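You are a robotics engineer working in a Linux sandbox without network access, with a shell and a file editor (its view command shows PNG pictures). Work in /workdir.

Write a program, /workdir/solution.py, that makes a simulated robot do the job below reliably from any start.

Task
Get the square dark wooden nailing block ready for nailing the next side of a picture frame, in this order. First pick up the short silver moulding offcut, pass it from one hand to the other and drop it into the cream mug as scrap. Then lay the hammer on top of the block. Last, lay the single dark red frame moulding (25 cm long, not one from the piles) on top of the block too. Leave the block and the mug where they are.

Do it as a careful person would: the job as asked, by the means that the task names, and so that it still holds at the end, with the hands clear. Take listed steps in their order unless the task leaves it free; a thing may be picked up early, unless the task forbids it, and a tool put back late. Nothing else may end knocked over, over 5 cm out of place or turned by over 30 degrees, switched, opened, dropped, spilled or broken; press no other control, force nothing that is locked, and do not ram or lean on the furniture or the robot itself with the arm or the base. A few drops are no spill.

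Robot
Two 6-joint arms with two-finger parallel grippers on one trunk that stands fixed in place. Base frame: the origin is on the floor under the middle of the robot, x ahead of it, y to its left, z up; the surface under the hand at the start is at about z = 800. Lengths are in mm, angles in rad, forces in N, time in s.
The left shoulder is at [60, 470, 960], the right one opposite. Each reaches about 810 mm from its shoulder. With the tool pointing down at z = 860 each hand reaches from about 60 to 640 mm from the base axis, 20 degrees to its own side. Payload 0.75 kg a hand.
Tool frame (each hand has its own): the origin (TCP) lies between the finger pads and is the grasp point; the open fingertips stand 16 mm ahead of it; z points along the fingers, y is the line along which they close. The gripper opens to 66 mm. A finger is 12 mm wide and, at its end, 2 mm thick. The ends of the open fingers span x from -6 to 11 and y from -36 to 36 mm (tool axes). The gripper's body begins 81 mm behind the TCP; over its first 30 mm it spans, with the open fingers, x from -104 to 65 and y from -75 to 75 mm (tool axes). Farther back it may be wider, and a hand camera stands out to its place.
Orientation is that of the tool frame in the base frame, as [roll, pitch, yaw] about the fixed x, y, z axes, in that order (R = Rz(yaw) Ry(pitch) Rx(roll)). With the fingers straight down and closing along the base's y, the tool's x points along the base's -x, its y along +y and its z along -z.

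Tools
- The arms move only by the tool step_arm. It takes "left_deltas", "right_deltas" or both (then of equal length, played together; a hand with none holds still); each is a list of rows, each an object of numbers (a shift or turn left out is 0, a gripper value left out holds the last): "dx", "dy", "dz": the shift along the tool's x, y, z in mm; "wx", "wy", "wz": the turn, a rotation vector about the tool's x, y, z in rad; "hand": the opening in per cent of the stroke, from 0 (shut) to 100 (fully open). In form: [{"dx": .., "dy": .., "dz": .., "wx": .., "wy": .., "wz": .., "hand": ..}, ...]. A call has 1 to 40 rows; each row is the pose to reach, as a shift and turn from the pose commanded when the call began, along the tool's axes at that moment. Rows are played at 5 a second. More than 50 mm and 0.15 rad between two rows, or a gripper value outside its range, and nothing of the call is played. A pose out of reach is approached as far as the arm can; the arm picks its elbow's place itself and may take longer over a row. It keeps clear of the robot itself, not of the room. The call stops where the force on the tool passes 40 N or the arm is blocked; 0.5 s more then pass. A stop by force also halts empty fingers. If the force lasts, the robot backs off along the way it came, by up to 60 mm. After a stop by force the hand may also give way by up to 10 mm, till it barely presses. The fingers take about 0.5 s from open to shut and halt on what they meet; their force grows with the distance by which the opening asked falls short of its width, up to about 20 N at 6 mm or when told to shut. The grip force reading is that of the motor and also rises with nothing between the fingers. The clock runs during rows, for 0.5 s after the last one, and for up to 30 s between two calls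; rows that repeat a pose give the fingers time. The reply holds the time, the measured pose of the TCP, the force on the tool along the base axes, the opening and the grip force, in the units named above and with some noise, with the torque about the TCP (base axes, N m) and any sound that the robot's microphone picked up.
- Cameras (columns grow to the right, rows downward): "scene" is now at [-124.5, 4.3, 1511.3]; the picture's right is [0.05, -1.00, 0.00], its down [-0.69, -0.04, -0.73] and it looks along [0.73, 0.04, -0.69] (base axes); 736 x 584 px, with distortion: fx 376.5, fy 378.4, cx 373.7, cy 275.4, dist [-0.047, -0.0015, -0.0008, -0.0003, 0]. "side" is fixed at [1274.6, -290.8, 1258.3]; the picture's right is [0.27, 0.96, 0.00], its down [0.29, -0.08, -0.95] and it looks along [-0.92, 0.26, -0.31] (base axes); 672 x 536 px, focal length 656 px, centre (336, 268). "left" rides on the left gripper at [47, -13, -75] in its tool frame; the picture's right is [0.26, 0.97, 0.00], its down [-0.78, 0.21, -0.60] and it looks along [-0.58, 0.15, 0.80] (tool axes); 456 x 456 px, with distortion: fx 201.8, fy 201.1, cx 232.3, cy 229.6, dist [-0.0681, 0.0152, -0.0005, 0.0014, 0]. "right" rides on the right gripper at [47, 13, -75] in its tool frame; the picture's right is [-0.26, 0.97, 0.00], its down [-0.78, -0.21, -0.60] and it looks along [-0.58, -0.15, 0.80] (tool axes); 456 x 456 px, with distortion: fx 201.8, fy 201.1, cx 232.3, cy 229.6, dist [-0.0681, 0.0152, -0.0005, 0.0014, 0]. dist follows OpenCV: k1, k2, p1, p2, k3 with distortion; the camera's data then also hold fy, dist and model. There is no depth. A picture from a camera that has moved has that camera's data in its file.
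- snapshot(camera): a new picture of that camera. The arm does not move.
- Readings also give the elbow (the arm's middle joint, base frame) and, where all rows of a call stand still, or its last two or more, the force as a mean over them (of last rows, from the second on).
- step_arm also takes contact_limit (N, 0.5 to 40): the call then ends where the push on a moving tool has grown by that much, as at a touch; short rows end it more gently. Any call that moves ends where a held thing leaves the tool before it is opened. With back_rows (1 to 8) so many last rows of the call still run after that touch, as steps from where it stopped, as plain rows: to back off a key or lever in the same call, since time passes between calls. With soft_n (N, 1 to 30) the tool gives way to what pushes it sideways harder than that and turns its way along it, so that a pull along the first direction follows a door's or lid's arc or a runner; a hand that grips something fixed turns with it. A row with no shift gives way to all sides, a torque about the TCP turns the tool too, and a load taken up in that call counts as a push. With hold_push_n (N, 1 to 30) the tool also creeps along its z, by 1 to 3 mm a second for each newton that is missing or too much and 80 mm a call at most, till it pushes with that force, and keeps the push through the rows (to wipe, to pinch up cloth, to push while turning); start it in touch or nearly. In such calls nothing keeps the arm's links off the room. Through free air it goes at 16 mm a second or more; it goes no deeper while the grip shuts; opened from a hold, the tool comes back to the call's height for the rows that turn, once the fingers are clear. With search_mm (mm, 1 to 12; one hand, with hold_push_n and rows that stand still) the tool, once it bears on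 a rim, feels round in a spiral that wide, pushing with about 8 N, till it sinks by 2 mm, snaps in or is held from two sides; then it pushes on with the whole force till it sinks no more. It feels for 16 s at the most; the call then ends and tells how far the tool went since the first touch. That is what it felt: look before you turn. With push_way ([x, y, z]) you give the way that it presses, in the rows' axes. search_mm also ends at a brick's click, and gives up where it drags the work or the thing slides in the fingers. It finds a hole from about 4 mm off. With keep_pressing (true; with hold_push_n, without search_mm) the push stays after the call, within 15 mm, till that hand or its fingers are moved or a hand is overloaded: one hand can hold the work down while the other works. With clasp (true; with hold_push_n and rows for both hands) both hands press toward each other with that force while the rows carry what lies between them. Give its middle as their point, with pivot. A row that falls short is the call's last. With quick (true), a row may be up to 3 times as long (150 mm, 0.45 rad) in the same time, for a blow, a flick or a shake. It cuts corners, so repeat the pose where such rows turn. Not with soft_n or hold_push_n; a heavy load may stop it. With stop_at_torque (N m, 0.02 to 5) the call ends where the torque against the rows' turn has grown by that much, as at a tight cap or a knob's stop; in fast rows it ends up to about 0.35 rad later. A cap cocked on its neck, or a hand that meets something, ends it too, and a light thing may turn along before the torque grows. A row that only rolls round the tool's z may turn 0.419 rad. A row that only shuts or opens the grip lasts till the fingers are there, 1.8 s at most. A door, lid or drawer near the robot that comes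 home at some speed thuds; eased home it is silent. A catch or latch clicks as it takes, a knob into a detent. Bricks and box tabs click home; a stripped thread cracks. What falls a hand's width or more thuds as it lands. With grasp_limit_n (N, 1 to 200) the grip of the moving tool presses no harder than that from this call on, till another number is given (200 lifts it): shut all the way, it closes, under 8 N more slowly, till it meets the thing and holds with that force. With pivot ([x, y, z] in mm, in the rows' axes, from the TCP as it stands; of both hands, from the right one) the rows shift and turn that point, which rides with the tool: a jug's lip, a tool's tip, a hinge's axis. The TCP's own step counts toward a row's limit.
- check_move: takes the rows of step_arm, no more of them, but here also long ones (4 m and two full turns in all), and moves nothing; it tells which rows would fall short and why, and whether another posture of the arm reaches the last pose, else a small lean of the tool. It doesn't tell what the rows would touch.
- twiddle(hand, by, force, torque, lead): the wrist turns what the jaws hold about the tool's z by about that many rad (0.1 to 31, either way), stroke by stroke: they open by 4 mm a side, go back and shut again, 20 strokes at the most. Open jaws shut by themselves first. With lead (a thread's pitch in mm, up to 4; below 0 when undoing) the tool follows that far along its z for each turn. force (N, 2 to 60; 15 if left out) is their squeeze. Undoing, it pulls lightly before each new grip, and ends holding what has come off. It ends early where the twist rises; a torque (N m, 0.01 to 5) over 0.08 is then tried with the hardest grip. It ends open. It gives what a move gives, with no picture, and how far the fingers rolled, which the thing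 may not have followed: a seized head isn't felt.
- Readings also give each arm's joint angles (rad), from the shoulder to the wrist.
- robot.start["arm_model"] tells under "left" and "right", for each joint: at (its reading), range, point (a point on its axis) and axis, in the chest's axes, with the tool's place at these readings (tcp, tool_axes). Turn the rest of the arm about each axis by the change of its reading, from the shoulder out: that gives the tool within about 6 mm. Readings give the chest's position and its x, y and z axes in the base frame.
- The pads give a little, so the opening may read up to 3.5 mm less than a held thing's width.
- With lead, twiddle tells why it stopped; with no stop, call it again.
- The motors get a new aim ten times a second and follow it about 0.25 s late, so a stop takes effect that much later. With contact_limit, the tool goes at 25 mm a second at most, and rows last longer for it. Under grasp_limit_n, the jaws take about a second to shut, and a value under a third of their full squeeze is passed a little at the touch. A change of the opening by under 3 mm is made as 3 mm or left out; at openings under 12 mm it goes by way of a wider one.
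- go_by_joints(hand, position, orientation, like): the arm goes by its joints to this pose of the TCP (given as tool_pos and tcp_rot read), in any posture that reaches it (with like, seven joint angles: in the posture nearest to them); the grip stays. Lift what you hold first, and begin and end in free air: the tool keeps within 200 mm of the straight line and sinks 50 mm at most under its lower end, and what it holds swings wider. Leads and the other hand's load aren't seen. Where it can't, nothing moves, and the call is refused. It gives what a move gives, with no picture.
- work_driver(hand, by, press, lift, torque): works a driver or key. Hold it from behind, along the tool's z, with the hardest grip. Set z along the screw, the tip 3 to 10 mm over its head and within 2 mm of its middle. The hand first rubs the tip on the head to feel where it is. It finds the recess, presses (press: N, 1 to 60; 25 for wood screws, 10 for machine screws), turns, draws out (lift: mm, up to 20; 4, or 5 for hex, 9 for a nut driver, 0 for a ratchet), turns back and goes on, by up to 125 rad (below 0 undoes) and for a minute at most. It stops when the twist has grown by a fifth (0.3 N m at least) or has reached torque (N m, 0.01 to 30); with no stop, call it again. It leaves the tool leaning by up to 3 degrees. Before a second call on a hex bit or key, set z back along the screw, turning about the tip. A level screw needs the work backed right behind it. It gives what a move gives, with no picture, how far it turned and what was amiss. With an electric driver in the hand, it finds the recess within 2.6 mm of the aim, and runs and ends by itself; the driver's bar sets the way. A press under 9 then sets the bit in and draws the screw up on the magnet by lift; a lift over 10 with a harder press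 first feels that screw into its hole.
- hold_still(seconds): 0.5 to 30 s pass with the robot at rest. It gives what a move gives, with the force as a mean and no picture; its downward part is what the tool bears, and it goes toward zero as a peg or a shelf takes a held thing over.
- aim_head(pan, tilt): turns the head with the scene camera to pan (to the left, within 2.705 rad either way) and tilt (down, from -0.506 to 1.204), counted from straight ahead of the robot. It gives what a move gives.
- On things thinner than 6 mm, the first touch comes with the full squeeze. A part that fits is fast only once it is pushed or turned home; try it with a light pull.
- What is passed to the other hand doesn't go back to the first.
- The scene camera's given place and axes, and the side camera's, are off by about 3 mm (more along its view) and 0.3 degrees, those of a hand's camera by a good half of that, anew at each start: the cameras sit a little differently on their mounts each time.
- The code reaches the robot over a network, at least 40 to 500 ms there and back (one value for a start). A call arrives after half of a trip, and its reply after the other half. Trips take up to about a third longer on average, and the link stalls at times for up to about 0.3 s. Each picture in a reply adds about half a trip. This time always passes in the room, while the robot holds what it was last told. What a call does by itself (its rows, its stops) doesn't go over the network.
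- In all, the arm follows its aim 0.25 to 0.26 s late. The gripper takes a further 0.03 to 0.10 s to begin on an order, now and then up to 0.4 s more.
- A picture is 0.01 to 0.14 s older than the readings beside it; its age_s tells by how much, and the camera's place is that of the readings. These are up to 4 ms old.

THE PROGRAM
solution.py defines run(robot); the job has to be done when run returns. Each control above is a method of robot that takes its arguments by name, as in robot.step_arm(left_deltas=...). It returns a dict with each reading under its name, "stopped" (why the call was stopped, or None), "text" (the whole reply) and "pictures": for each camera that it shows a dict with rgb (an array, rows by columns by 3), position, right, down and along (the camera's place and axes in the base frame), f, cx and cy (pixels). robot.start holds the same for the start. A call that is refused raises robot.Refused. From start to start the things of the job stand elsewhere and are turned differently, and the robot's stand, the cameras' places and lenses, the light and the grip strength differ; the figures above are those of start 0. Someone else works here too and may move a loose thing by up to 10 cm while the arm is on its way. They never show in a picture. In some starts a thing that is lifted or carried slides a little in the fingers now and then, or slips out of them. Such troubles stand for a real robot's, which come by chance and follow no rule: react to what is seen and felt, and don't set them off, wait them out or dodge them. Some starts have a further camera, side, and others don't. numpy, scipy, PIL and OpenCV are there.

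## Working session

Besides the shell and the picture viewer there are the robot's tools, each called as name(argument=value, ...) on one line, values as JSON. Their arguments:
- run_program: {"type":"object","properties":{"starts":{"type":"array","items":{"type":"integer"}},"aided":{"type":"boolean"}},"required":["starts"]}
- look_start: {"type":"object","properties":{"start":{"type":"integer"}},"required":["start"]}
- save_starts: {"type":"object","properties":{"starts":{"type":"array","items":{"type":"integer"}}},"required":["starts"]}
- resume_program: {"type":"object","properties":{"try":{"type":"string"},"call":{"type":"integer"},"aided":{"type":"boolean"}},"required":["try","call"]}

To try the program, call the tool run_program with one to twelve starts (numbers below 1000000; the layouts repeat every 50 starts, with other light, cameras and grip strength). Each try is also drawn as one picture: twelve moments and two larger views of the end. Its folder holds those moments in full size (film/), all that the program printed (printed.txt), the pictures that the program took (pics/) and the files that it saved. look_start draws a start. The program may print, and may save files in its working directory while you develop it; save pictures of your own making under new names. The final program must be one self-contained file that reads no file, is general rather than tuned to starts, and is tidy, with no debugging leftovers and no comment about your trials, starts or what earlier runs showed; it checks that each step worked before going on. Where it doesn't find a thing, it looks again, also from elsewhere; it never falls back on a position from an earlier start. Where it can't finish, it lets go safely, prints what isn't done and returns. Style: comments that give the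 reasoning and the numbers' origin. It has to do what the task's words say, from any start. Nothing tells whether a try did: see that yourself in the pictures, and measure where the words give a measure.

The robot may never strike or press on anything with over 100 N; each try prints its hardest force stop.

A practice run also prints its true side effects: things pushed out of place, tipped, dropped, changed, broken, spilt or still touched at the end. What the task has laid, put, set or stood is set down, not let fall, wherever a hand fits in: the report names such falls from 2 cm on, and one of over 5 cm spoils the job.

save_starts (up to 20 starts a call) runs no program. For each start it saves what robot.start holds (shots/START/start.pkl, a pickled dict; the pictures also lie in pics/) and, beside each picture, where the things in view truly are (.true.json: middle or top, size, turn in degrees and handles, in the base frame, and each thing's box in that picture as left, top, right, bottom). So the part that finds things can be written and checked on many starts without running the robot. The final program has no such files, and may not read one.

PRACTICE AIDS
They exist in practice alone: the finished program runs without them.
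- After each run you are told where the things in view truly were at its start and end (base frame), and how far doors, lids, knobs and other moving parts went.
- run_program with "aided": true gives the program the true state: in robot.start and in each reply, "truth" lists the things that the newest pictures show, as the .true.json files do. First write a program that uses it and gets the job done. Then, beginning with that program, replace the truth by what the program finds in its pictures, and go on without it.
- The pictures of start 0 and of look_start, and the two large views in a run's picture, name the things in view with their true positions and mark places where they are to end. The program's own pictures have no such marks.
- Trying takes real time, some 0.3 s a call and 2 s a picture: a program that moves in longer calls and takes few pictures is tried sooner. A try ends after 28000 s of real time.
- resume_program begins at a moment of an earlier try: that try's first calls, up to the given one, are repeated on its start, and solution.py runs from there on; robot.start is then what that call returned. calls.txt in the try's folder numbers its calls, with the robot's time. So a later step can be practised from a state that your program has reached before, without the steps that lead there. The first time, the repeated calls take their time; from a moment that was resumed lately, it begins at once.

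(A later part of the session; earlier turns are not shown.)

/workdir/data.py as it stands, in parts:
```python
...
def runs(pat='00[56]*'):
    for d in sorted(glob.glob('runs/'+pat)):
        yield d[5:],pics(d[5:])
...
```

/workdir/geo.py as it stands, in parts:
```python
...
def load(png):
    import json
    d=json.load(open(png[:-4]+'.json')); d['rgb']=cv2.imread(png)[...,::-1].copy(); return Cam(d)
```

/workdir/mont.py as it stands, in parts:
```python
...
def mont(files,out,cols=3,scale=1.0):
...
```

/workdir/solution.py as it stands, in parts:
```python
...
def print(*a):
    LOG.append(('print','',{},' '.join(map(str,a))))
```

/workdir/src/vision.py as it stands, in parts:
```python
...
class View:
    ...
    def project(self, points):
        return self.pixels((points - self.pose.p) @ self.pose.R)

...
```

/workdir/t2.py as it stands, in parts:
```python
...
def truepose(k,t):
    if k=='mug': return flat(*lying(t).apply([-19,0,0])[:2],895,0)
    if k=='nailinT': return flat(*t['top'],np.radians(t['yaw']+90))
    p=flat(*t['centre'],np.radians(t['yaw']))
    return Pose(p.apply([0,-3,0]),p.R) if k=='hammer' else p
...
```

View /workdir/v/m2.png

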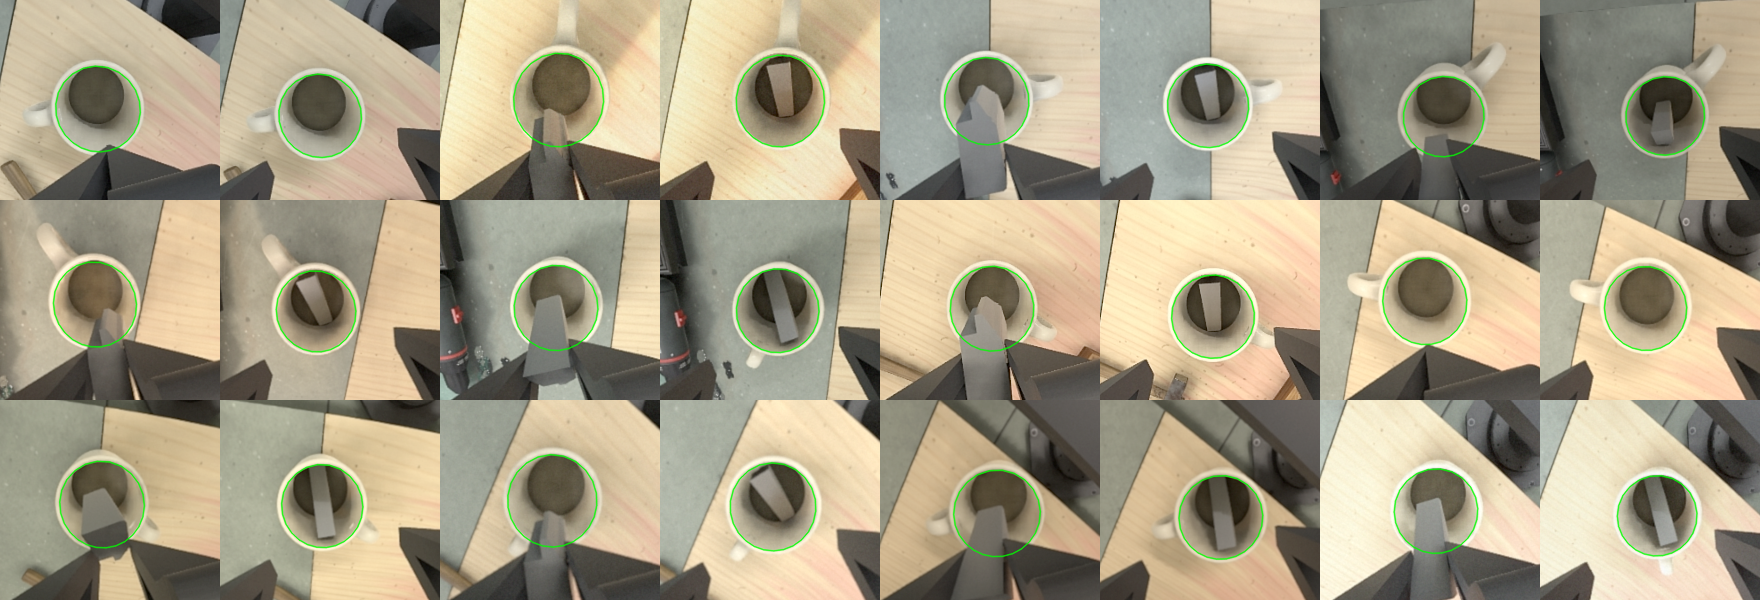

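View /workdir/v/m.png

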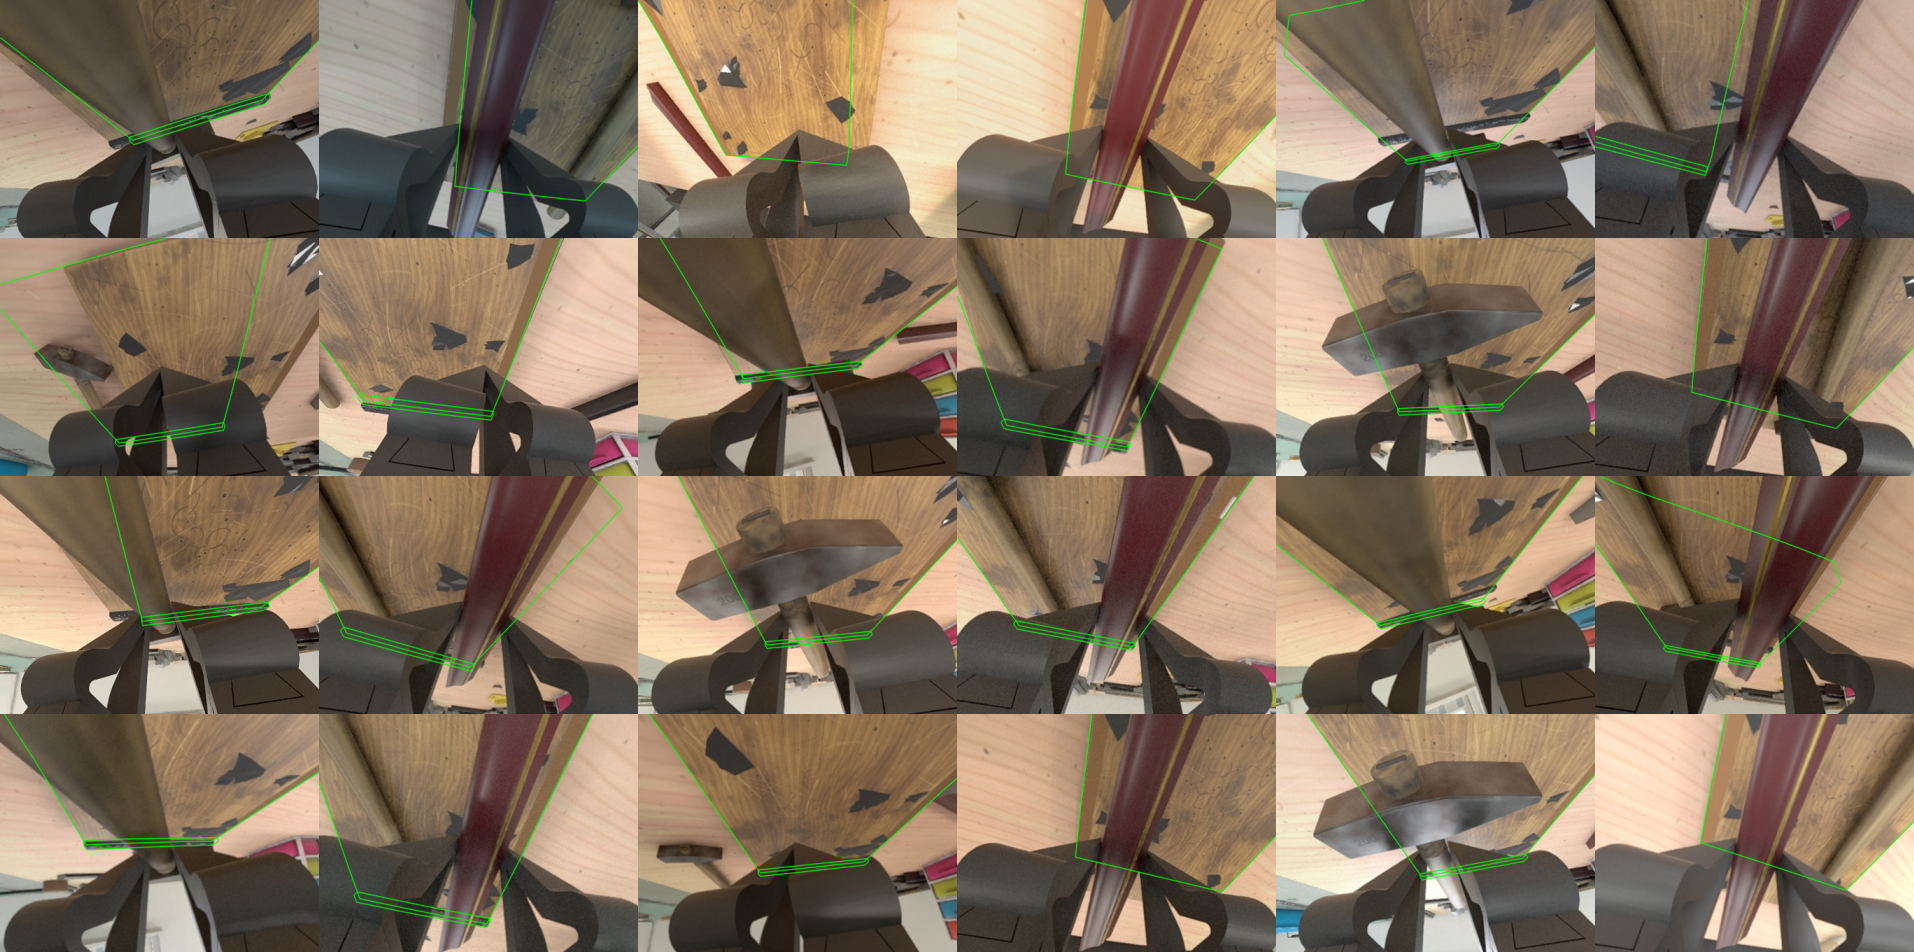

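```bash
cd /workdir; python - <<'E'
import pickle,glob
for d in sorted(glob.glob('runs/006*')):
    L=pickle.load(open(d+'/log.pkl','rb'))
    P=[r for n,t,k,r in L if n=='print' and not r.startswith(' ')]
    print(d[14:], [p for p in P if p.startswith(('hammer ','moulding ')) and 'array' in p])
    for k in ('hammer [','twenty ['): print('     ',[p for p in P if p.startswith(k)][-1][:130])
E
python -c "
from t5 import *
o=[]
for run,P in runs():
    D={(tag,c):r for i,tag,c,r in P}
    for tag in ('hammerover','hammerlaid','twentyover','twentylaid'):
        r=D[tag,'scene']; v=View(r['pictures']['scene']); u,w=v.project(truepose('nailinT',T(r)['nailinT']).p).astype(int)
        o.append(v.rgb[w-65:w+60,u-60:u+60,::-1].copy())
mont(o,'v/m.png',8,2)
"
```

```text
10 ['hammer 16 (1, 40, 0, array([-15., -45.]), -170)', 'moulding 22 (1, 15, 0, array([-20.,  58.]), 180)']
      hammer [510.0, -47.0, 841.0] yaw -170.0 tilt 0 z [830.0, 851.0] [507. -45. 830.] -170.0
      twenty [505.0, 61.0, 839.0] yaw -178.0 tilt 0 z [830.0, 848.0] [502.  58. 830.] 180.0
11 ['hammer 18 (0, 10, 0, array([  5., -45.]), 5)', 'moulding 22 (1, 15, 0, array([-20.,  58.]), 180)']
      hammer [576.0, -163.0, 819.0] yaw -12.0 tilt 21 z [787.0, 852.0] [527. -45. 830.] 5.0
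      twenty [554.0, 304.0, 815.0] yaw 144.0 tilt 90 z [800.0, 830.0] [502.  59. 830.] 180.0
17 ['hammer 38 (1, 45, 0, array([-45., -65.]), -155)', 'hammer 38 (1, 45, 0, array([-45., -65.]), -155)', 'moulding 17 (0, 0, 0, array([-20.,  58.]), 0)']
      hammer [472.0, 20.0, 840.0] yaw -157.0 tilt 0 z [829.0, 851.0] [477.  35. 830.] -155.0
      twenty [502.0, 156.0, 839.0] yaw 0.0 tilt 0 z [830.0, 848.0] [502. 158. 830.] 0.0
2 ['hammer 22 (0, 25, 0, array([  5., -25.]), 15)', 'moulding 19 (0, 0, 0, array([-20.,  58.]), 180)']
      hammer [529.0, 31.0, 844.0] yaw 17.0 tilt 2 z [830.0, 858.0] [527.  25. 830.] 15.000000000000002
      twenty [503.0, 95.0, 839.0] yaw -178.0 tilt 0 z [830.0, 848.0] [502. 108. 830.] 180.0
4 ['hammer 16 (1, 40, 0, array([-15., -45.]), -170)', 'moulding 22 (0, 15, 0, array([-20.,  58.]), 0)']
      hammer [514.0, -58.0, 840.0] yaw -169.0 tilt 0 z [830.0, 851.0] [507. -45. 830.] -170.0
      twenty [506.0, 61.0, 839.0] yaw 1.0 tilt 0 z [830.0, 848.0] [502.  59. 830.] 0.0
5 ['hammer 25 (0, 30, 0, array([  5., -25.]), 15)', 'moulding 22 (0, 20, 0, array([-20.,  58.]), 0)']
      hammer [581.0, 17.0, 844.0] yaw 13.0 tilt 2 z [830.0, 858.0] [577.  25. 830.] 15.000000000000002
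      twenty [547.0, 96.0, 839.0] yaw -1.0 tilt 0 z [830.0, 848.0] [552. 108. 830.] 0.0
6 ['hammer 35 (1, 45, 4, array([-50., -50.]), -165)', 'moulding 22 (1, 20, 0, array([-20.,  58.]), 180)']
      hammer [530.0, 6.0, 840.0] yaw -168.0 tilt 0 z [830.0, 851.0] [522.   0. 830.] -165.0
      twenty [553.0, 102.0, 839.0] yaw 178.0 tilt 0 z [830.0, 848.0] [552. 108. 830.] 180.0
7 ['hammer 38 (1, 45, 0, array([-45., -65.]), -155)', 'moulding 17 (0, 0, 0, array([-20.,  58.]), 0)']
      hammer [475.0, 35.0, 840.0] yaw -154.0 tilt 0 z [830.0, 851.0] [477.  35. 830.] -155.0
      twenty [503.0, 155.0, 839.0] yaw 0.0 tilt 0 z [830.0, 848.0] [502. 158. 830.] 0.0
8 ['hammer 26 (0, 35, 0, array([ 30., -20.]), 15)', 'moulding 18 (0, 0, 0, array([-20.,  58.]), 180)']
      hammer [706.0, -160.0, 811.0] yaw -11.0 tilt 0 z [800.0, 821.0] [552.  30. 830.] 15.000000000000002
      twenty [507.0, 114.0, 839.0] yaw -179.0 tilt 0 z [830.0, 848.0] [502. 111. 830.] 180.0
9 ['hammer 24 (0, 30, 0, array([ 10., -45.]), 5)', 'moulding 19 (0, 0, 0, array([-20.,  58.]), 180)']
      hammer [536.0, 10.0, 844.0] yaw 5.0 tilt 2 z [830.0, 859.0] [532.   5. 830.] 5.0
      twenty [502.0, 106.0, 839.0] yaw -173.0 tilt 0 z [830.0, 848.0] [502. 108. 830.] 180.0
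```

View /workdir/v/m.png

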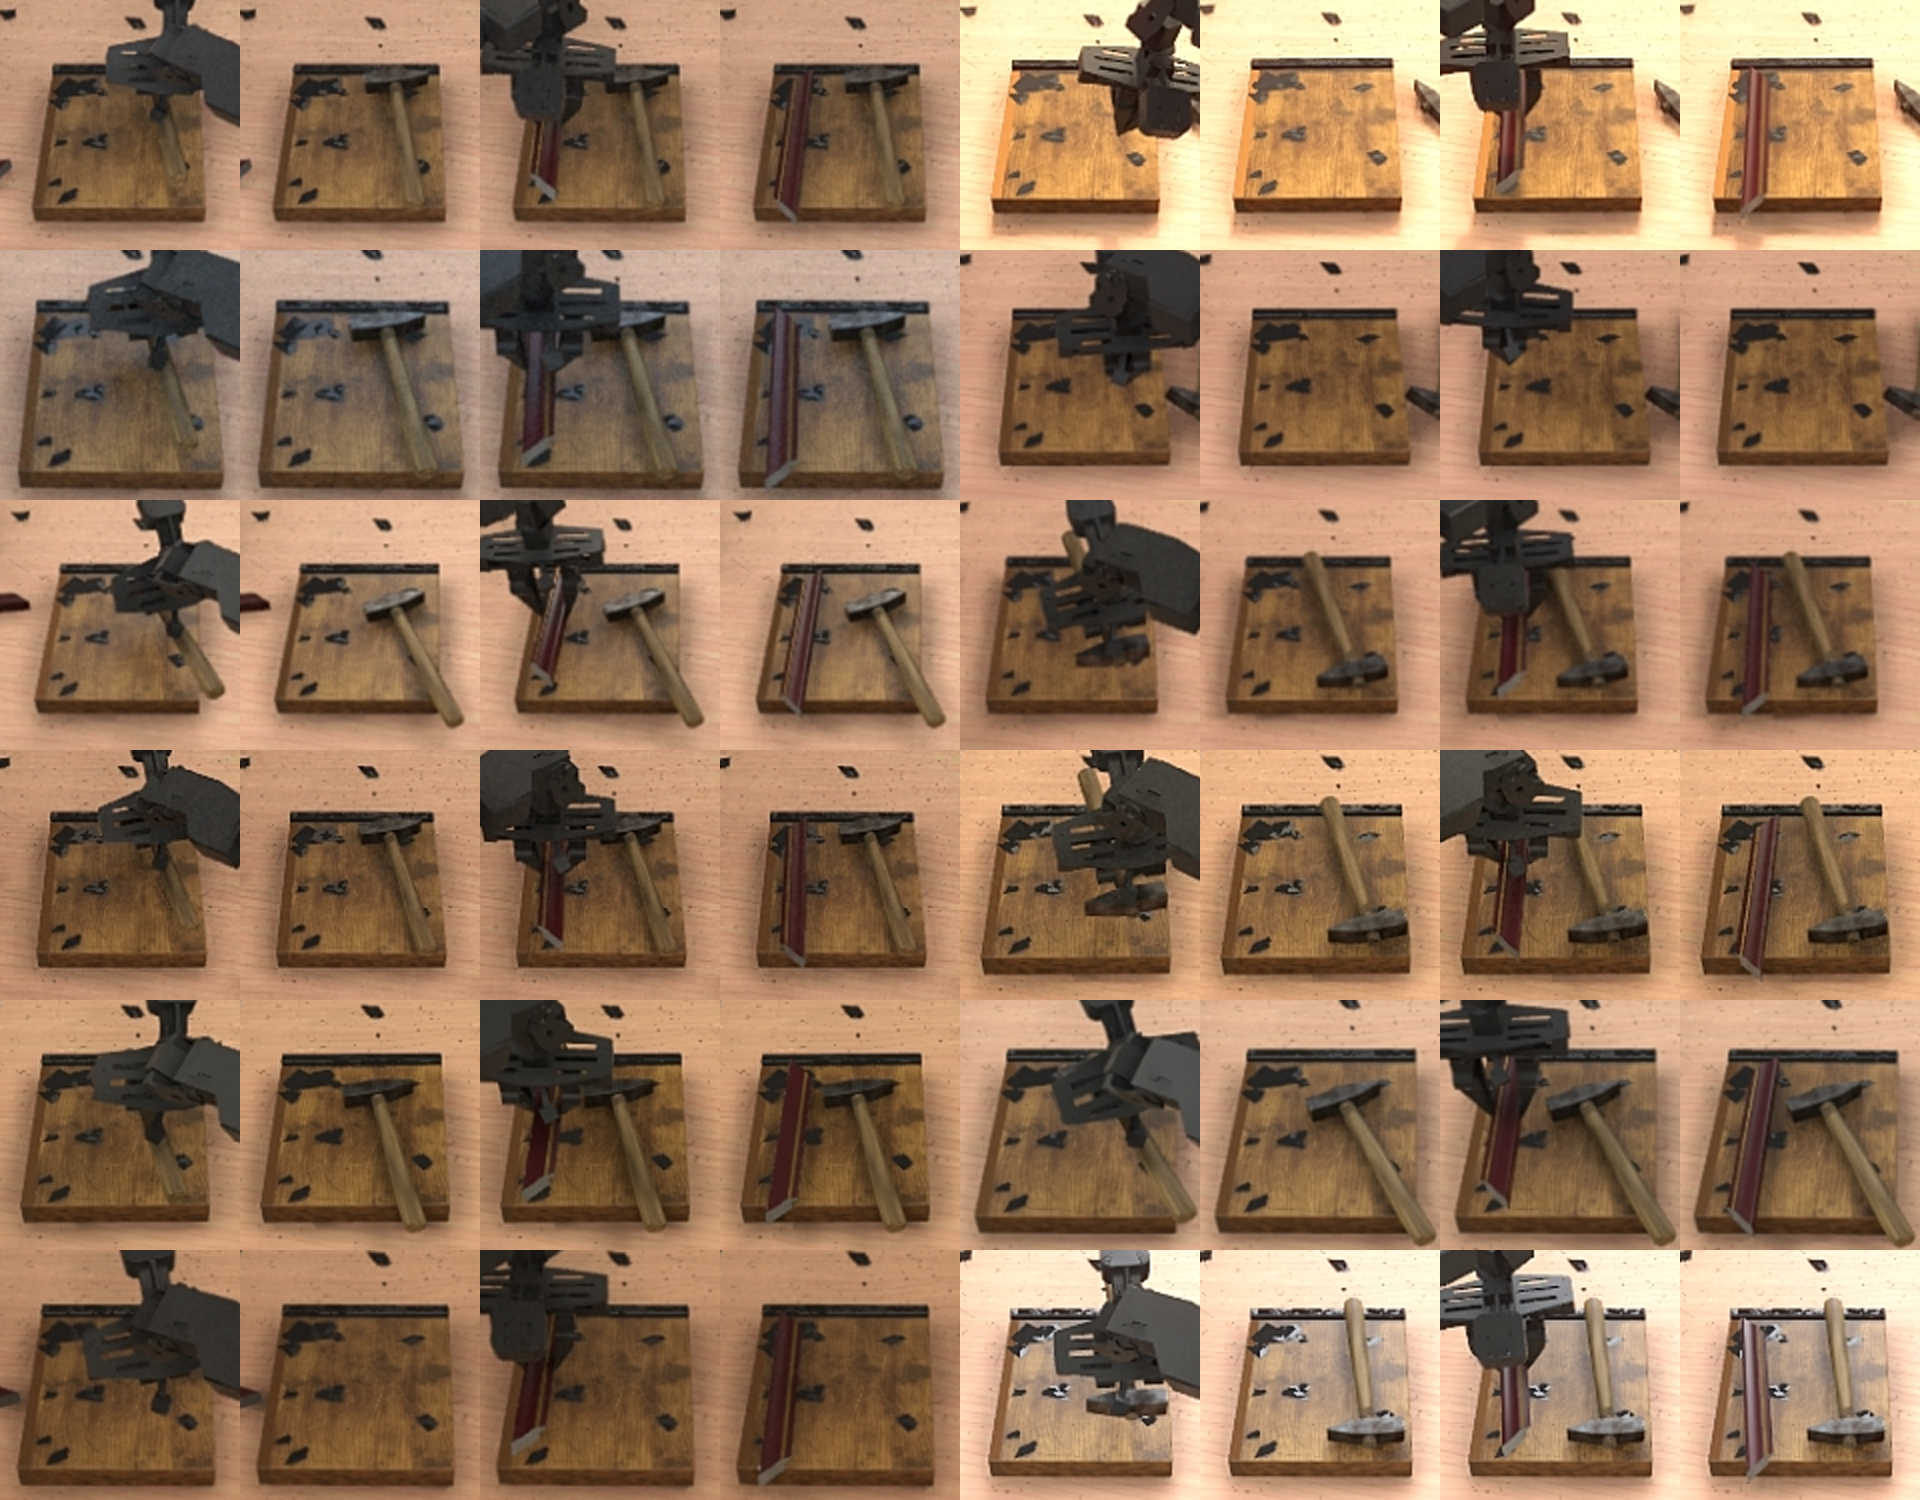

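```bash
cd /workdir && cat src/motion.py
```

```text
import numpy as np
import cv2
from scipy.spatial.transform import Rotation

UP = np.array([0.0, 0.0, 1.0])
DOWN = np.diag([-1.0, 1.0, -1.0])
TABLE = 800.0
UPPER_ARM, FOREARM, WRIST_TO_TCP = 305.8, 300.0, 200.0
MAX_STRETCH = 590.0
STROKE = 66.0
TIP = 16.0
PAD_X = 3.0


def turn(axis, angle):
    return Rotation.from_euler(axis, angle).as_matrix()


def heading(yaw):
    return np.array([np.cos(yaw), np.sin(yaw), 0.0])


def wrap(angle):
    return (angle + np.pi) % (2 * np.pi) - np.pi


def tool_axes(yaw, pitch=0.0, roll=0.0):
    return turn('z', yaw) @ turn('x', roll) @ turn('y', -pitch) @ DOWN


class Pose:
    def __init__(self, p, R):
        self.p, self.R = np.asarray(p, float), R

    def __matmul__(self, other):
        return Pose(self.p + self.R @ other.p, self.R @ other.R)

    def inv(self):
        return Pose(-self.R.T @ self.p, self.R.T)

    def apply(self, points):
        return np.asarray(points, float) @ self.R.T + self.p

    def shifted(self, by):
        return Pose(self.p + by, self.R)

    def backed(self, distance):
        return self.shifted(-distance * self.R[:, 2])

    @property
    def yaw(self):
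        return np.arctan2(self.R[1, 0], self.R[0, 0])


def flat(x, y, z, yaw):
    return Pose([x, y, z], turn('z', yaw))


class Arm:
    def __init__(self, rig, side):
        self.rig, self.side = rig, side
        start = rig.robot.start
        self.shoulder = np.add(start['chest position'], start['arm_model'][side]['point'][1])

    @property
    def pose(self):
        r = self.rig.reading
        return Pose(r[self.side + '_tool_pos'], Rotation.from_euler('xyz', r[self.side + '_tcp_rot']).as_matrix())

    @property
    def width(self):
        return self.rig.reading[self.side + '_gripper_width']

    def wrist(self, pose):
        return pose.backed(WRIST_TO_TCP).p

    def stretch(self, pose):
        return np.linalg.norm(self.wrist(pose) - self.shoulder)

    def azimuth(self, pose):
        v = self.wrist(pose) - self.shoulder
        return np.arctan2(v[1], v[0])

    def elbow(self, pose):
        v = self.wrist(pose) - self.shoulder
        d = np.linalg.norm(v)
        cosine = (UPPER_ARM ** 2 + d ** 2 - FOREARM ** 2) / (2 * UPPER_ARM * d)
        rise = np.arcsin(v[2] / d) + np.arccos(np.clip(cosine, -1, 1))
        return self.shoulder + UPPER_ARM * (np.cos(rise) * heading(self.azimuth(pose)) + np.sin(rise) * UP)

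    def wrist_bend(self, pose):
        forearm = self.wrist(pose) - self.elbow(pose)
        return np.arccos(np.clip(forearm @ pose.R[:, 2] / np.linalg.norm(forearm), -1, 1))

    def drawn_in(self, pose):
        v = self.wrist(pose) - self.shoulder
        excess = np.hypot(v[0], v[1]) - np.sqrt(MAX_STRETCH ** 2 - v[2] ** 2)
        return pose.shifted(-max(excess, 0.0) * heading(self.azimuth(pose)))

    def lean_and_yaw(self, pose):
        axis = np.cross(-UP, pose.R[:, 2])
        lean = axis / max(np.linalg.norm(axis), 1e-9) * np.arccos(np.clip(-pose.R[2, 2], -1, 1))
        upright = Rotation.from_rotvec(-lean).as_matrix() @ pose.R @ DOWN
        azimuth = self.azimuth(pose)
        return np.r_[lean, azimuth + wrap(np.arctan2(upright[1, 0], upright[0, 0]) - azimuth)]

    def between(self, a, b, shares):
        qa, qb = self.lean_and_yaw(a), self.lean_and_yaw(b)
        poses = []
        for s in shares:
            q = qa + s * (qb - qa)
            poses.append(self.drawn_in(Pose(a.p + s * (b.p - a.p), Rotation.from_rotvec(q[:3]).as_matrix() @ tool_axes(q[3]))))
        return poses

    def rows_needed(self, a, b, step):
        swing = np.linalg.norm(self.lean_and_yaw(b) - self.lean_and_yaw(a))
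        return int(np.ceil(max(np.linalg.norm(b.p - a.p) / step, swing / 0.08, 1)))

    def move(self, goal, step=25.0, opening=None, **options):
        return self.rig.move({self: goal}, step, opening, **options)

    def settle(self, goal, tolerance=2.5, tries=3):
        for _ in range(tries):
            off = self.drawn_in(goal).inv() @ self.pose
            if np.linalg.norm(off.p) < tolerance and Rotation.from_matrix(off.R).magnitude() < 0.02:
                return
            self.move(goal)

    def grip(self, opening):
        hand = float(np.clip(100 * opening / STROKE, 0, 100))
        self.rig.call('step_arm', **{self.side + '_deltas': [{'hand': hand}] * 2})
        return self.width


class Rig:
    def __init__(self, robot):
        self.robot, self.reading = robot, robot.start
        self.left, self.right = Arm(self, 'left'), Arm(self, 'right')

    def call(self, name, **arguments):
        self.reading = getattr(self.robot, name)(**arguments)
        return self.reading

    def move(self, goals, step=25.0, opening=None, **options):
        count = max(arm.rows_needed(arm.pose, goal, step) for arm, goal in goals.items())
        shares = (1 - np.cos(np.pi * np.arange(1, count + 1) / count)) / 2
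        paths = {arm: arm.between(arm.pose, goal, shares) for arm, goal in goals.items()}
        for first in range(0, count, 24):
            deltas = {}
            for arm, path in paths.items():
                here = (arm.pose if first == 0 else path[first - 1]).inv()
                rows = []
                for pose in path[first:first + 24]:
                    rel = here @ pose
                    values = np.r_[rel.p, Rotation.from_matrix(rel.R).as_rotvec()]
                    rows.append(dict(zip(('dx', 'dy', 'dz', 'wx', 'wy', 'wz'), map(float, values))))
                    if opening is not None:
                        rows[-1]['hand'] = float(np.clip(100 * opening / STROKE, 0, 100))
                deltas[arm.side + '_deltas'] = rows + rows[-1:]
            reply = self.call('step_arm', **deltas, **options)
            if reply['stopped'] or 'out of reach' in reply['text']:
                return False
        return True
```

```bash
cd /workdir && cat src/plan.py && cat src/dev.py && cat src/aid1.py
```

```text
BLOCK_TOP = TABLE + 30.0
BLOCK_NEAR, BLOCK_FENCE, BLOCK_HALF_WIDTH = -115.0, 118.0, 100.0
MUG_RADIUS, MUG_RIM = 39.0, TABLE + 95.0


def hand_balls(opening):
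    half = opening / 2
    balls = [(47, 0, -75, 24), (-80, 0, -103, 28), (0, 0, -165, 35), (0, 0, -200, 38)]
    balls += [(0, y, -118, 30) for y in (-78, -40, 0, 40, 78)]
    for s in (-1, 1):
        balls += [(PAD_X, s * (half + 1), 11, 5), (PAD_X, s * (half + 4), -4, 7), (PAD_X, s * (half + 8), -22, 11),
                  (PAD_X, s * (half + 14), -45, 17), (PAD_X, s * (half + 20), -72, 22)]
    return np.array(balls, float)


def gap_to_box(points, frame, low, high):
    q = frame.inv().apply(points)
    outside = np.maximum(np.maximum(low - q, q - high), 0)
    return np.linalg.norm(outside, axis=1)


def gap_to_mug(points, mug):
    across = np.hypot(*(points[:, :2] - mug.p[:2]).T)
    gaps = [np.hypot(np.maximum(across - radius, 0), np.maximum(points[:, 2] - top, 0))
            for radius, top in ((MUG_RADIUS + 4, MUG_RIM + 15), (MUG_RADIUS + 38, MUG_RIM - 12))]
    return np.minimum(*gaps)


def arm_balls(arm, pose, opening):
    balls = hand_balls(opening)
    wrist, elbow = arm.wrist(pose), arm.elbow(pose)
    forearm = [wrist + s * (elbow - wrist) for s in (0.2, 0.4, 0.6)]
    return np.vstack([pose.apply(balls[:, :3]), forearm]), np.r_[balls[:, 3], [35, 35, 35]]


def grip_on(along, across, backwards, pitch, roll, opening):
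    """Tool pose in the frame of a lying thing, with the lowest finger corner on the surface."""
    R = tool_axes(np.pi * backwards, pitch, roll)
    corners = np.array([(x, y, TIP) for x in (PAD_X - 5, PAD_X + 5) for y in (-opening / 2, opening / 2)])
    contact = np.array([PAD_X, 0, TIP - 9]) @ R.T
    return Pose([along - contact[0], across - contact[1], -(corners @ R.T)[:, 2].min()], R)


HAMMER_OUTLINE = np.array([(-110, -43.5, 0), (-89, -43.5, 0), (-100, 43.5, 0), (-117, -3, 0), (117, -15, 0), (117, 9, 0)])
MOULDING_OUTLINE = np.array([(u, v, 0) for u in (-125, 125) for v in (-15, 15)], float)
LANE_SPLIT = 22.0


def places_for(name):
    """Lying poses in the block's frame and what each costs."""
    if name == 'hammer':
        grid = np.meshgrid(np.arange(-70, 61, 5.0), np.arange(-65, 0, 5.0), np.radians(np.arange(-180, 180, 5)))
        outline = HAMMER_OUTLINE
    else:
        grid = np.meshgrid(np.arange(-50, -19, 5.0), [58.0], np.radians([0, 180]))
        outline = MOULDING_OUTLINE
    x, y, yaw = (g.ravel() for g in grid)
    px = x[:, None] + np.cos(yaw)[:, None] * outline[:, 0] - np.sin(yaw)[:, None] * outline[:, 1]
    py = y[:, None] + np.sin(yaw)[:, None] * outline[:, 0] + np.cos(yaw)[:, None] * outline[:, 1]
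    overhang = np.maximum(np.maximum(BLOCK_NEAR - px, np.abs(py) - BLOCK_HALF_WIDTH), 0).max(axis=1)
    on_fence = px.max(axis=1) > BLOCK_FENCE - 12
    margin = np.minimum(x - BLOCK_NEAR, BLOCK_HALF_WIDTH - np.abs(y))
    cost = 0.3 * overhang + 0.6 * np.maximum(55 - margin, 0)
    if name == 'hammer':
        head_on = (px[:, :3].min(axis=1) > BLOCK_NEAR + 12) & (py[:, :3].min(axis=1) > -BLOCK_HALF_WIDTH + 2)
        keep = head_on & (py.max(axis=1) < LANE_SPLIT) & (px[:, :4].max(axis=1) < BLOCK_FENCE - 15)
        cost = cost + 15 * on_fence
    else:
        keep = ~on_fence
    return np.c_[x, y, yaw, cost][keep]


def plan_transfer(arm, name, thing, block, mug):
    along, across, opening = (-60.0, -3.0, 46.0) if name == 'hammer' else (0.0, 0.0, 56.0)
    places = places_for(name)
    yaws = block.yaw + places[:, 2]
    spots = block.apply(np.c_[places[:, :2], np.full(len(places), BLOCK_TOP - TABLE)])
    best = None
    for backwards in (0, 1):
        for pitch in range(0, 46, 5):
            for roll in (range(-24, 25, 4) if name == 'hammer' else (-8, -4, 0, 4, 8)):
                grip = grip_on(along, across, backwards, np.radians(pitch), np.radians(roll), opening)
                pick = thing @ grip
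                cost = 0.25 * pitch + 0.5 * abs(roll) + 0.06 * roll ** 2
                cost += 5 * max(arm.stretch(pick.shifted(20 * UP)) - MAX_STRETCH + 4, 0) + 0.1 * max(arm.stretch(pick) - 560, 0)
                cost += 60 * max(abs(wrap(thing.yaw + np.pi * backwards - arm.azimuth(pick))) - 2.0, 0)
                cost += 150 * max(0.35 - arm.wrist_bend(pick), 0)
                points, radii = arm_balls(arm, pick, opening)
                cost += 2 * max(20 - (gap_to_mug(points, mug) - radii).min(), 0)
                cost += 2 * max(8 - (gap_to_box(points, block, [BLOCK_NEAR, -103, 0], [133, 103, 37]) - radii).min(), 0)
                w = arm.wrist(grip.shifted(20 * UP))
                wrists = spots + np.c_[np.cos(yaws) * w[0] - np.sin(yaws) * w[1], np.sin(yaws) * w[0] + np.cos(yaws) * w[1], np.full(len(yaws), w[2])]
                stretch = np.linalg.norm(wrists - arm.shoulder, axis=1)
                total = cost + places[:, 3] + 5 * np.maximum(stretch - MAX_STRETCH + 4, 0) + 0.1 * np.maximum(stretch - 560, 0)
                for i in np.argsort(total)[:8]:
                    if best is not None and total[i] > best[0]:
                        break
                    place = flat(*spots[i], yaws[i])
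                    points, radii = arm_balls(arm, place @ grip, opening)
                    value = total[i] + 2 * max(20 - (gap_to_mug(points, mug) - radii).min(), 0)
                    if best is None or value < best[0]:
                        best = (value, grip, place, (backwards, pitch, roll, places[i, :2], round(np.degrees(places[i, 2]))))
    return best

# ---------------------------------------------------------------- dev only
import pickle
LOG = []
class Spy:
    def __init__(s, robot):
        s._r = robot; s.start = robot.start; s.Refused = robot.Refused; s.n = 0; s.tag = ''
        LOG.append(('start', '', {}, robot.start))
    def __getattr__(s, name):
        f = getattr(s._r, name)
        def g(**k):
            r = f(**k); s.n += 1
            LOG.append((name, s.tag, k, r))
            extra = [l for l in r['text'].split('\n') if not l.startswith(('left_', 'right_', 'chest', 'head', 't:', 'taken', 'left joints', 'right joints'))]
            if (extra or r['stopped']) and 'as much as was asked' not in r['text']: print('   [%d] !!' % s.n, extra or r['stopped'])
            return r
        return g
def dump():
    pickle.dump(LOG, open('log.pkl', 'wb'))
def say(arm, tag, goal=None):
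    if QUIET: return
    r = arm.rig.reading; s = arm.side
    e = '' if goal is None else 'err %s %s' % (np.round(arm.pose.p - goal.p, 1), np.round(np.degrees(Rotation.from_matrix(arm.pose.R @ goal.R.T).as_rotvec()), 1))
    print('[%d] %s %s' % (arm.rig.robot.n, s[0], tag), r[s + '_tool_pos'], e, 'F', r[s + '_wrist_force'], 'w', arm.width, r[s + '_gripper_force'], 'q', np.round(np.delete(r[s + '_joint angles'], 2), 2))
QUIET = True
def snap(rig,cam,tag):
    rig.robot.tag=tag
    r=rig.robot.snapshot(camera=cam); r['reading']=rig.reading
    for t in r['truth']:
        k=t['name'][:6]+('T' if 'top' in t else '')
        if k in ('silver','hammer','twenty','mug','nailinT'): TR[k]=t
    return r
TR={}
def tr(k):
    t=TR[k]; return '%s %s yaw %s tilt %s z %s'%(k,t['centre'],t['yaw'],t['tilt'],t['foot_top_z'])
def obj(k):
    t=TR[k]; return flat(*t['centre'][:2],TABLE,np.radians(t['yaw']))
def block():
    t=TR['nailinT']; return flat(*t['top'][:2],TABLE,np.radians(t['yaw']+91))
def mugp():
    return Pose(obj('mug').apply([-19,0,0]),np.eye(3))
def touch(arm,goal,depth=7):
    for i in range(3):
        g=goal.shifted(-UP*depth*(i+1))
        ok=arm.move(g,step=5,contact_limit=12); say(arm,'touch',goal)
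        lag=arm.pose.p[2]-g.p[2]
        if lag>4.5 or not ok: break
def run(robot):
    robot=Spy(robot)
    try: job(robot)
    finally: dump()
def descend(rig,arm,k,plan,opening):
    for att in range(3):
        o=obj(k); g=plan(o)
        moved=False
        for h in (110,65,35):
            arm.move(g.shifted(UP*h),opening=opening if h<110 else 66,step=25 if h==110 else 12)
            if h==35: arm.settle(g.shifted(UP*h))
            snap(rig,arm.side,k+str(h))
            if np.linalg.norm(obj(k).p-o.p)>5: moved=True; print('MOVED at',h,k,obj(k).p-o.p); break
        if not moved: break
        arm.move(arm.pose.shifted(UP*50))
    arm.move(g.shifted(UP*8),step=8); arm.settle(g.shifted(UP*8)); say(arm,'pre',g.shifted(UP*8))
    snap(rig,arm.side,k+'8')
    touch(arm,g)
    arm.grip(0); say(arm,'shut',g); 
    return o,g
def job(robot):
    rig=Rig(robot); L,R=rig.left,rig.right
    park={L:Pose([330,470,1080],tool_axes(0)),R:Pose([330,-470,1080],tool_axes(0))}
    rig.move(park); rig.call('aim_head',pan=0,tilt=0.8); snap(rig,'scene','survey')
    def sgn(o): return 1 if abs(wrap(o.yaw-L.azimuth(Pose(o.p,DOWN))))<np.pi/2 else -1
    o,g=descend(rig,L,'silver',lambda o:o@grip_on(-7*sgn(o),0,sgn(o)<0,0,0,66),66); s=sgn(o)
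    inhand=L.pose.inv()@o
    L.move(L.pose.shifted(UP*70),step=12); snap(rig,'left','heldL'); print(tr('silver'),(L.pose@inhand).apply([0,0,9]))
    al=np.radians(50)
    H=Pose([block().p[0]-215,block().p[1]+40,895],tool_axes(-np.pi/2,al))
    zr=H.R[:,0]; xr=np.array([-1.,0,0]); Rr=np.c_[xr,np.cross(zr,xr),zr]
    L.move(H); L.settle(H); say(L,'offer',H); snap(rig,'left','offerL'); print(tr('silver'), (L.pose@inhand).apply([0,0,9]))
    if L.width>20:
        tgt=(L.pose@inhand).apply([s*30,-5,9])
        G=Pose(tgt-PAD_X*xr,Rr)
        R.move(G.backed(130),opening=52)
        for b in (60,30):
            R.move(G.backed(b),step=12); R.settle(G.backed(b)); snap(rig,'right','hand%d'%b)
        R.move(G,step=8); R.settle(G); say(R,'at',G); snap(rig,'right','hand0'); snap(rig,'left','hand0L')
        R.grip(0); say(R,'shut')
        inR=R.pose.inv()@L.pose@inhand
        L.grip(50); L.move(L.pose.backed(70),step=12); snap(rig,'right','heldR'); print(tr('silver'),(R.pose@inR).apply([0,0,9]))
        L.move(park[L],opening=66)
        m=mugp().p; az=R.azimuth(Pose(m,DOWN)); tip=inR.apply([-s*50,0,9])
        def over(z):
            Rm=tool_axes(az); return Pose(np.r_[m[:2],z]-Rm@tip,Rm)
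        R.move(Pose(R.pose.p+[0,-40,110],tool_axes(0)))
        R.move(over(915)); snap(rig,'right','mug915'); 
        if np.linalg.norm(mugp().p-m)>5: print('MOVED mug',mugp().p-m); m=mugp().p; R.move(over(915))
        R.settle(over(915)); snap(rig,'right','mug915'); print(tr('silver'),(R.pose@inR).apply([0,0,9]),m)
        R.move(over(825),step=10,contact_limit=15); say(R,'in',over(825))
        R.grip(34); R.move(over(930),step=12); R.grip(66); snap(rig,'right','dropped')
    rig.move(park,opening=66); snap(rig,'scene','dropped')
    for arm,k,name,op in ((R,'hammer','hammer',46),(L,'twenty','moulding',56)):
        P={}
        def plan(o):
            P['b']=plan_transfer(arm,name,o,block(),mugp()); print(name,round(P['b'][0]),P['b'][3]); return o@P['b'][1]
        o,g=descend(rig,arm,k,plan,op)
        _,grip,place,_=P['b']; grip=o.inv()@arm.pose
        arm.move(arm.pose.shifted(UP*75),step=10); say(arm,'lift'); snap(rig,arm.side,k+'held'); print(tr(k),(arm.pose@grip.inv()).apply([0,0,10]))
        t=place@grip
        arm.move(t.shifted(UP*45),step=18); arm.settle(t.shifted(UP*45)); say(arm,'over',t.shifted(UP*45)); snap(rig,arm.side,k+'over'); snap(rig,'scene',k+'over'); print(tr(k),(arm.pose@grip.inv()).apply([0,0,10]))
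        arm.move(t.shifted(UP*12),step=8); arm.settle(t.shifted(UP*12))
        touch(arm,t); snap(rig,'side',k+'down'); print(tr(k))
        arm.grip(arm.width+18); arm.move(arm.pose.shifted(UP*70),step=12); snap(rig,arm.side,k+'laid'); print(tr(k),place.p,np.degrees(place.yaw))
        arm.move(arm.pose.shifted(UP*60),opening=66); arm.move(park[arm]); snap(rig,'scene',k+'laid')
```

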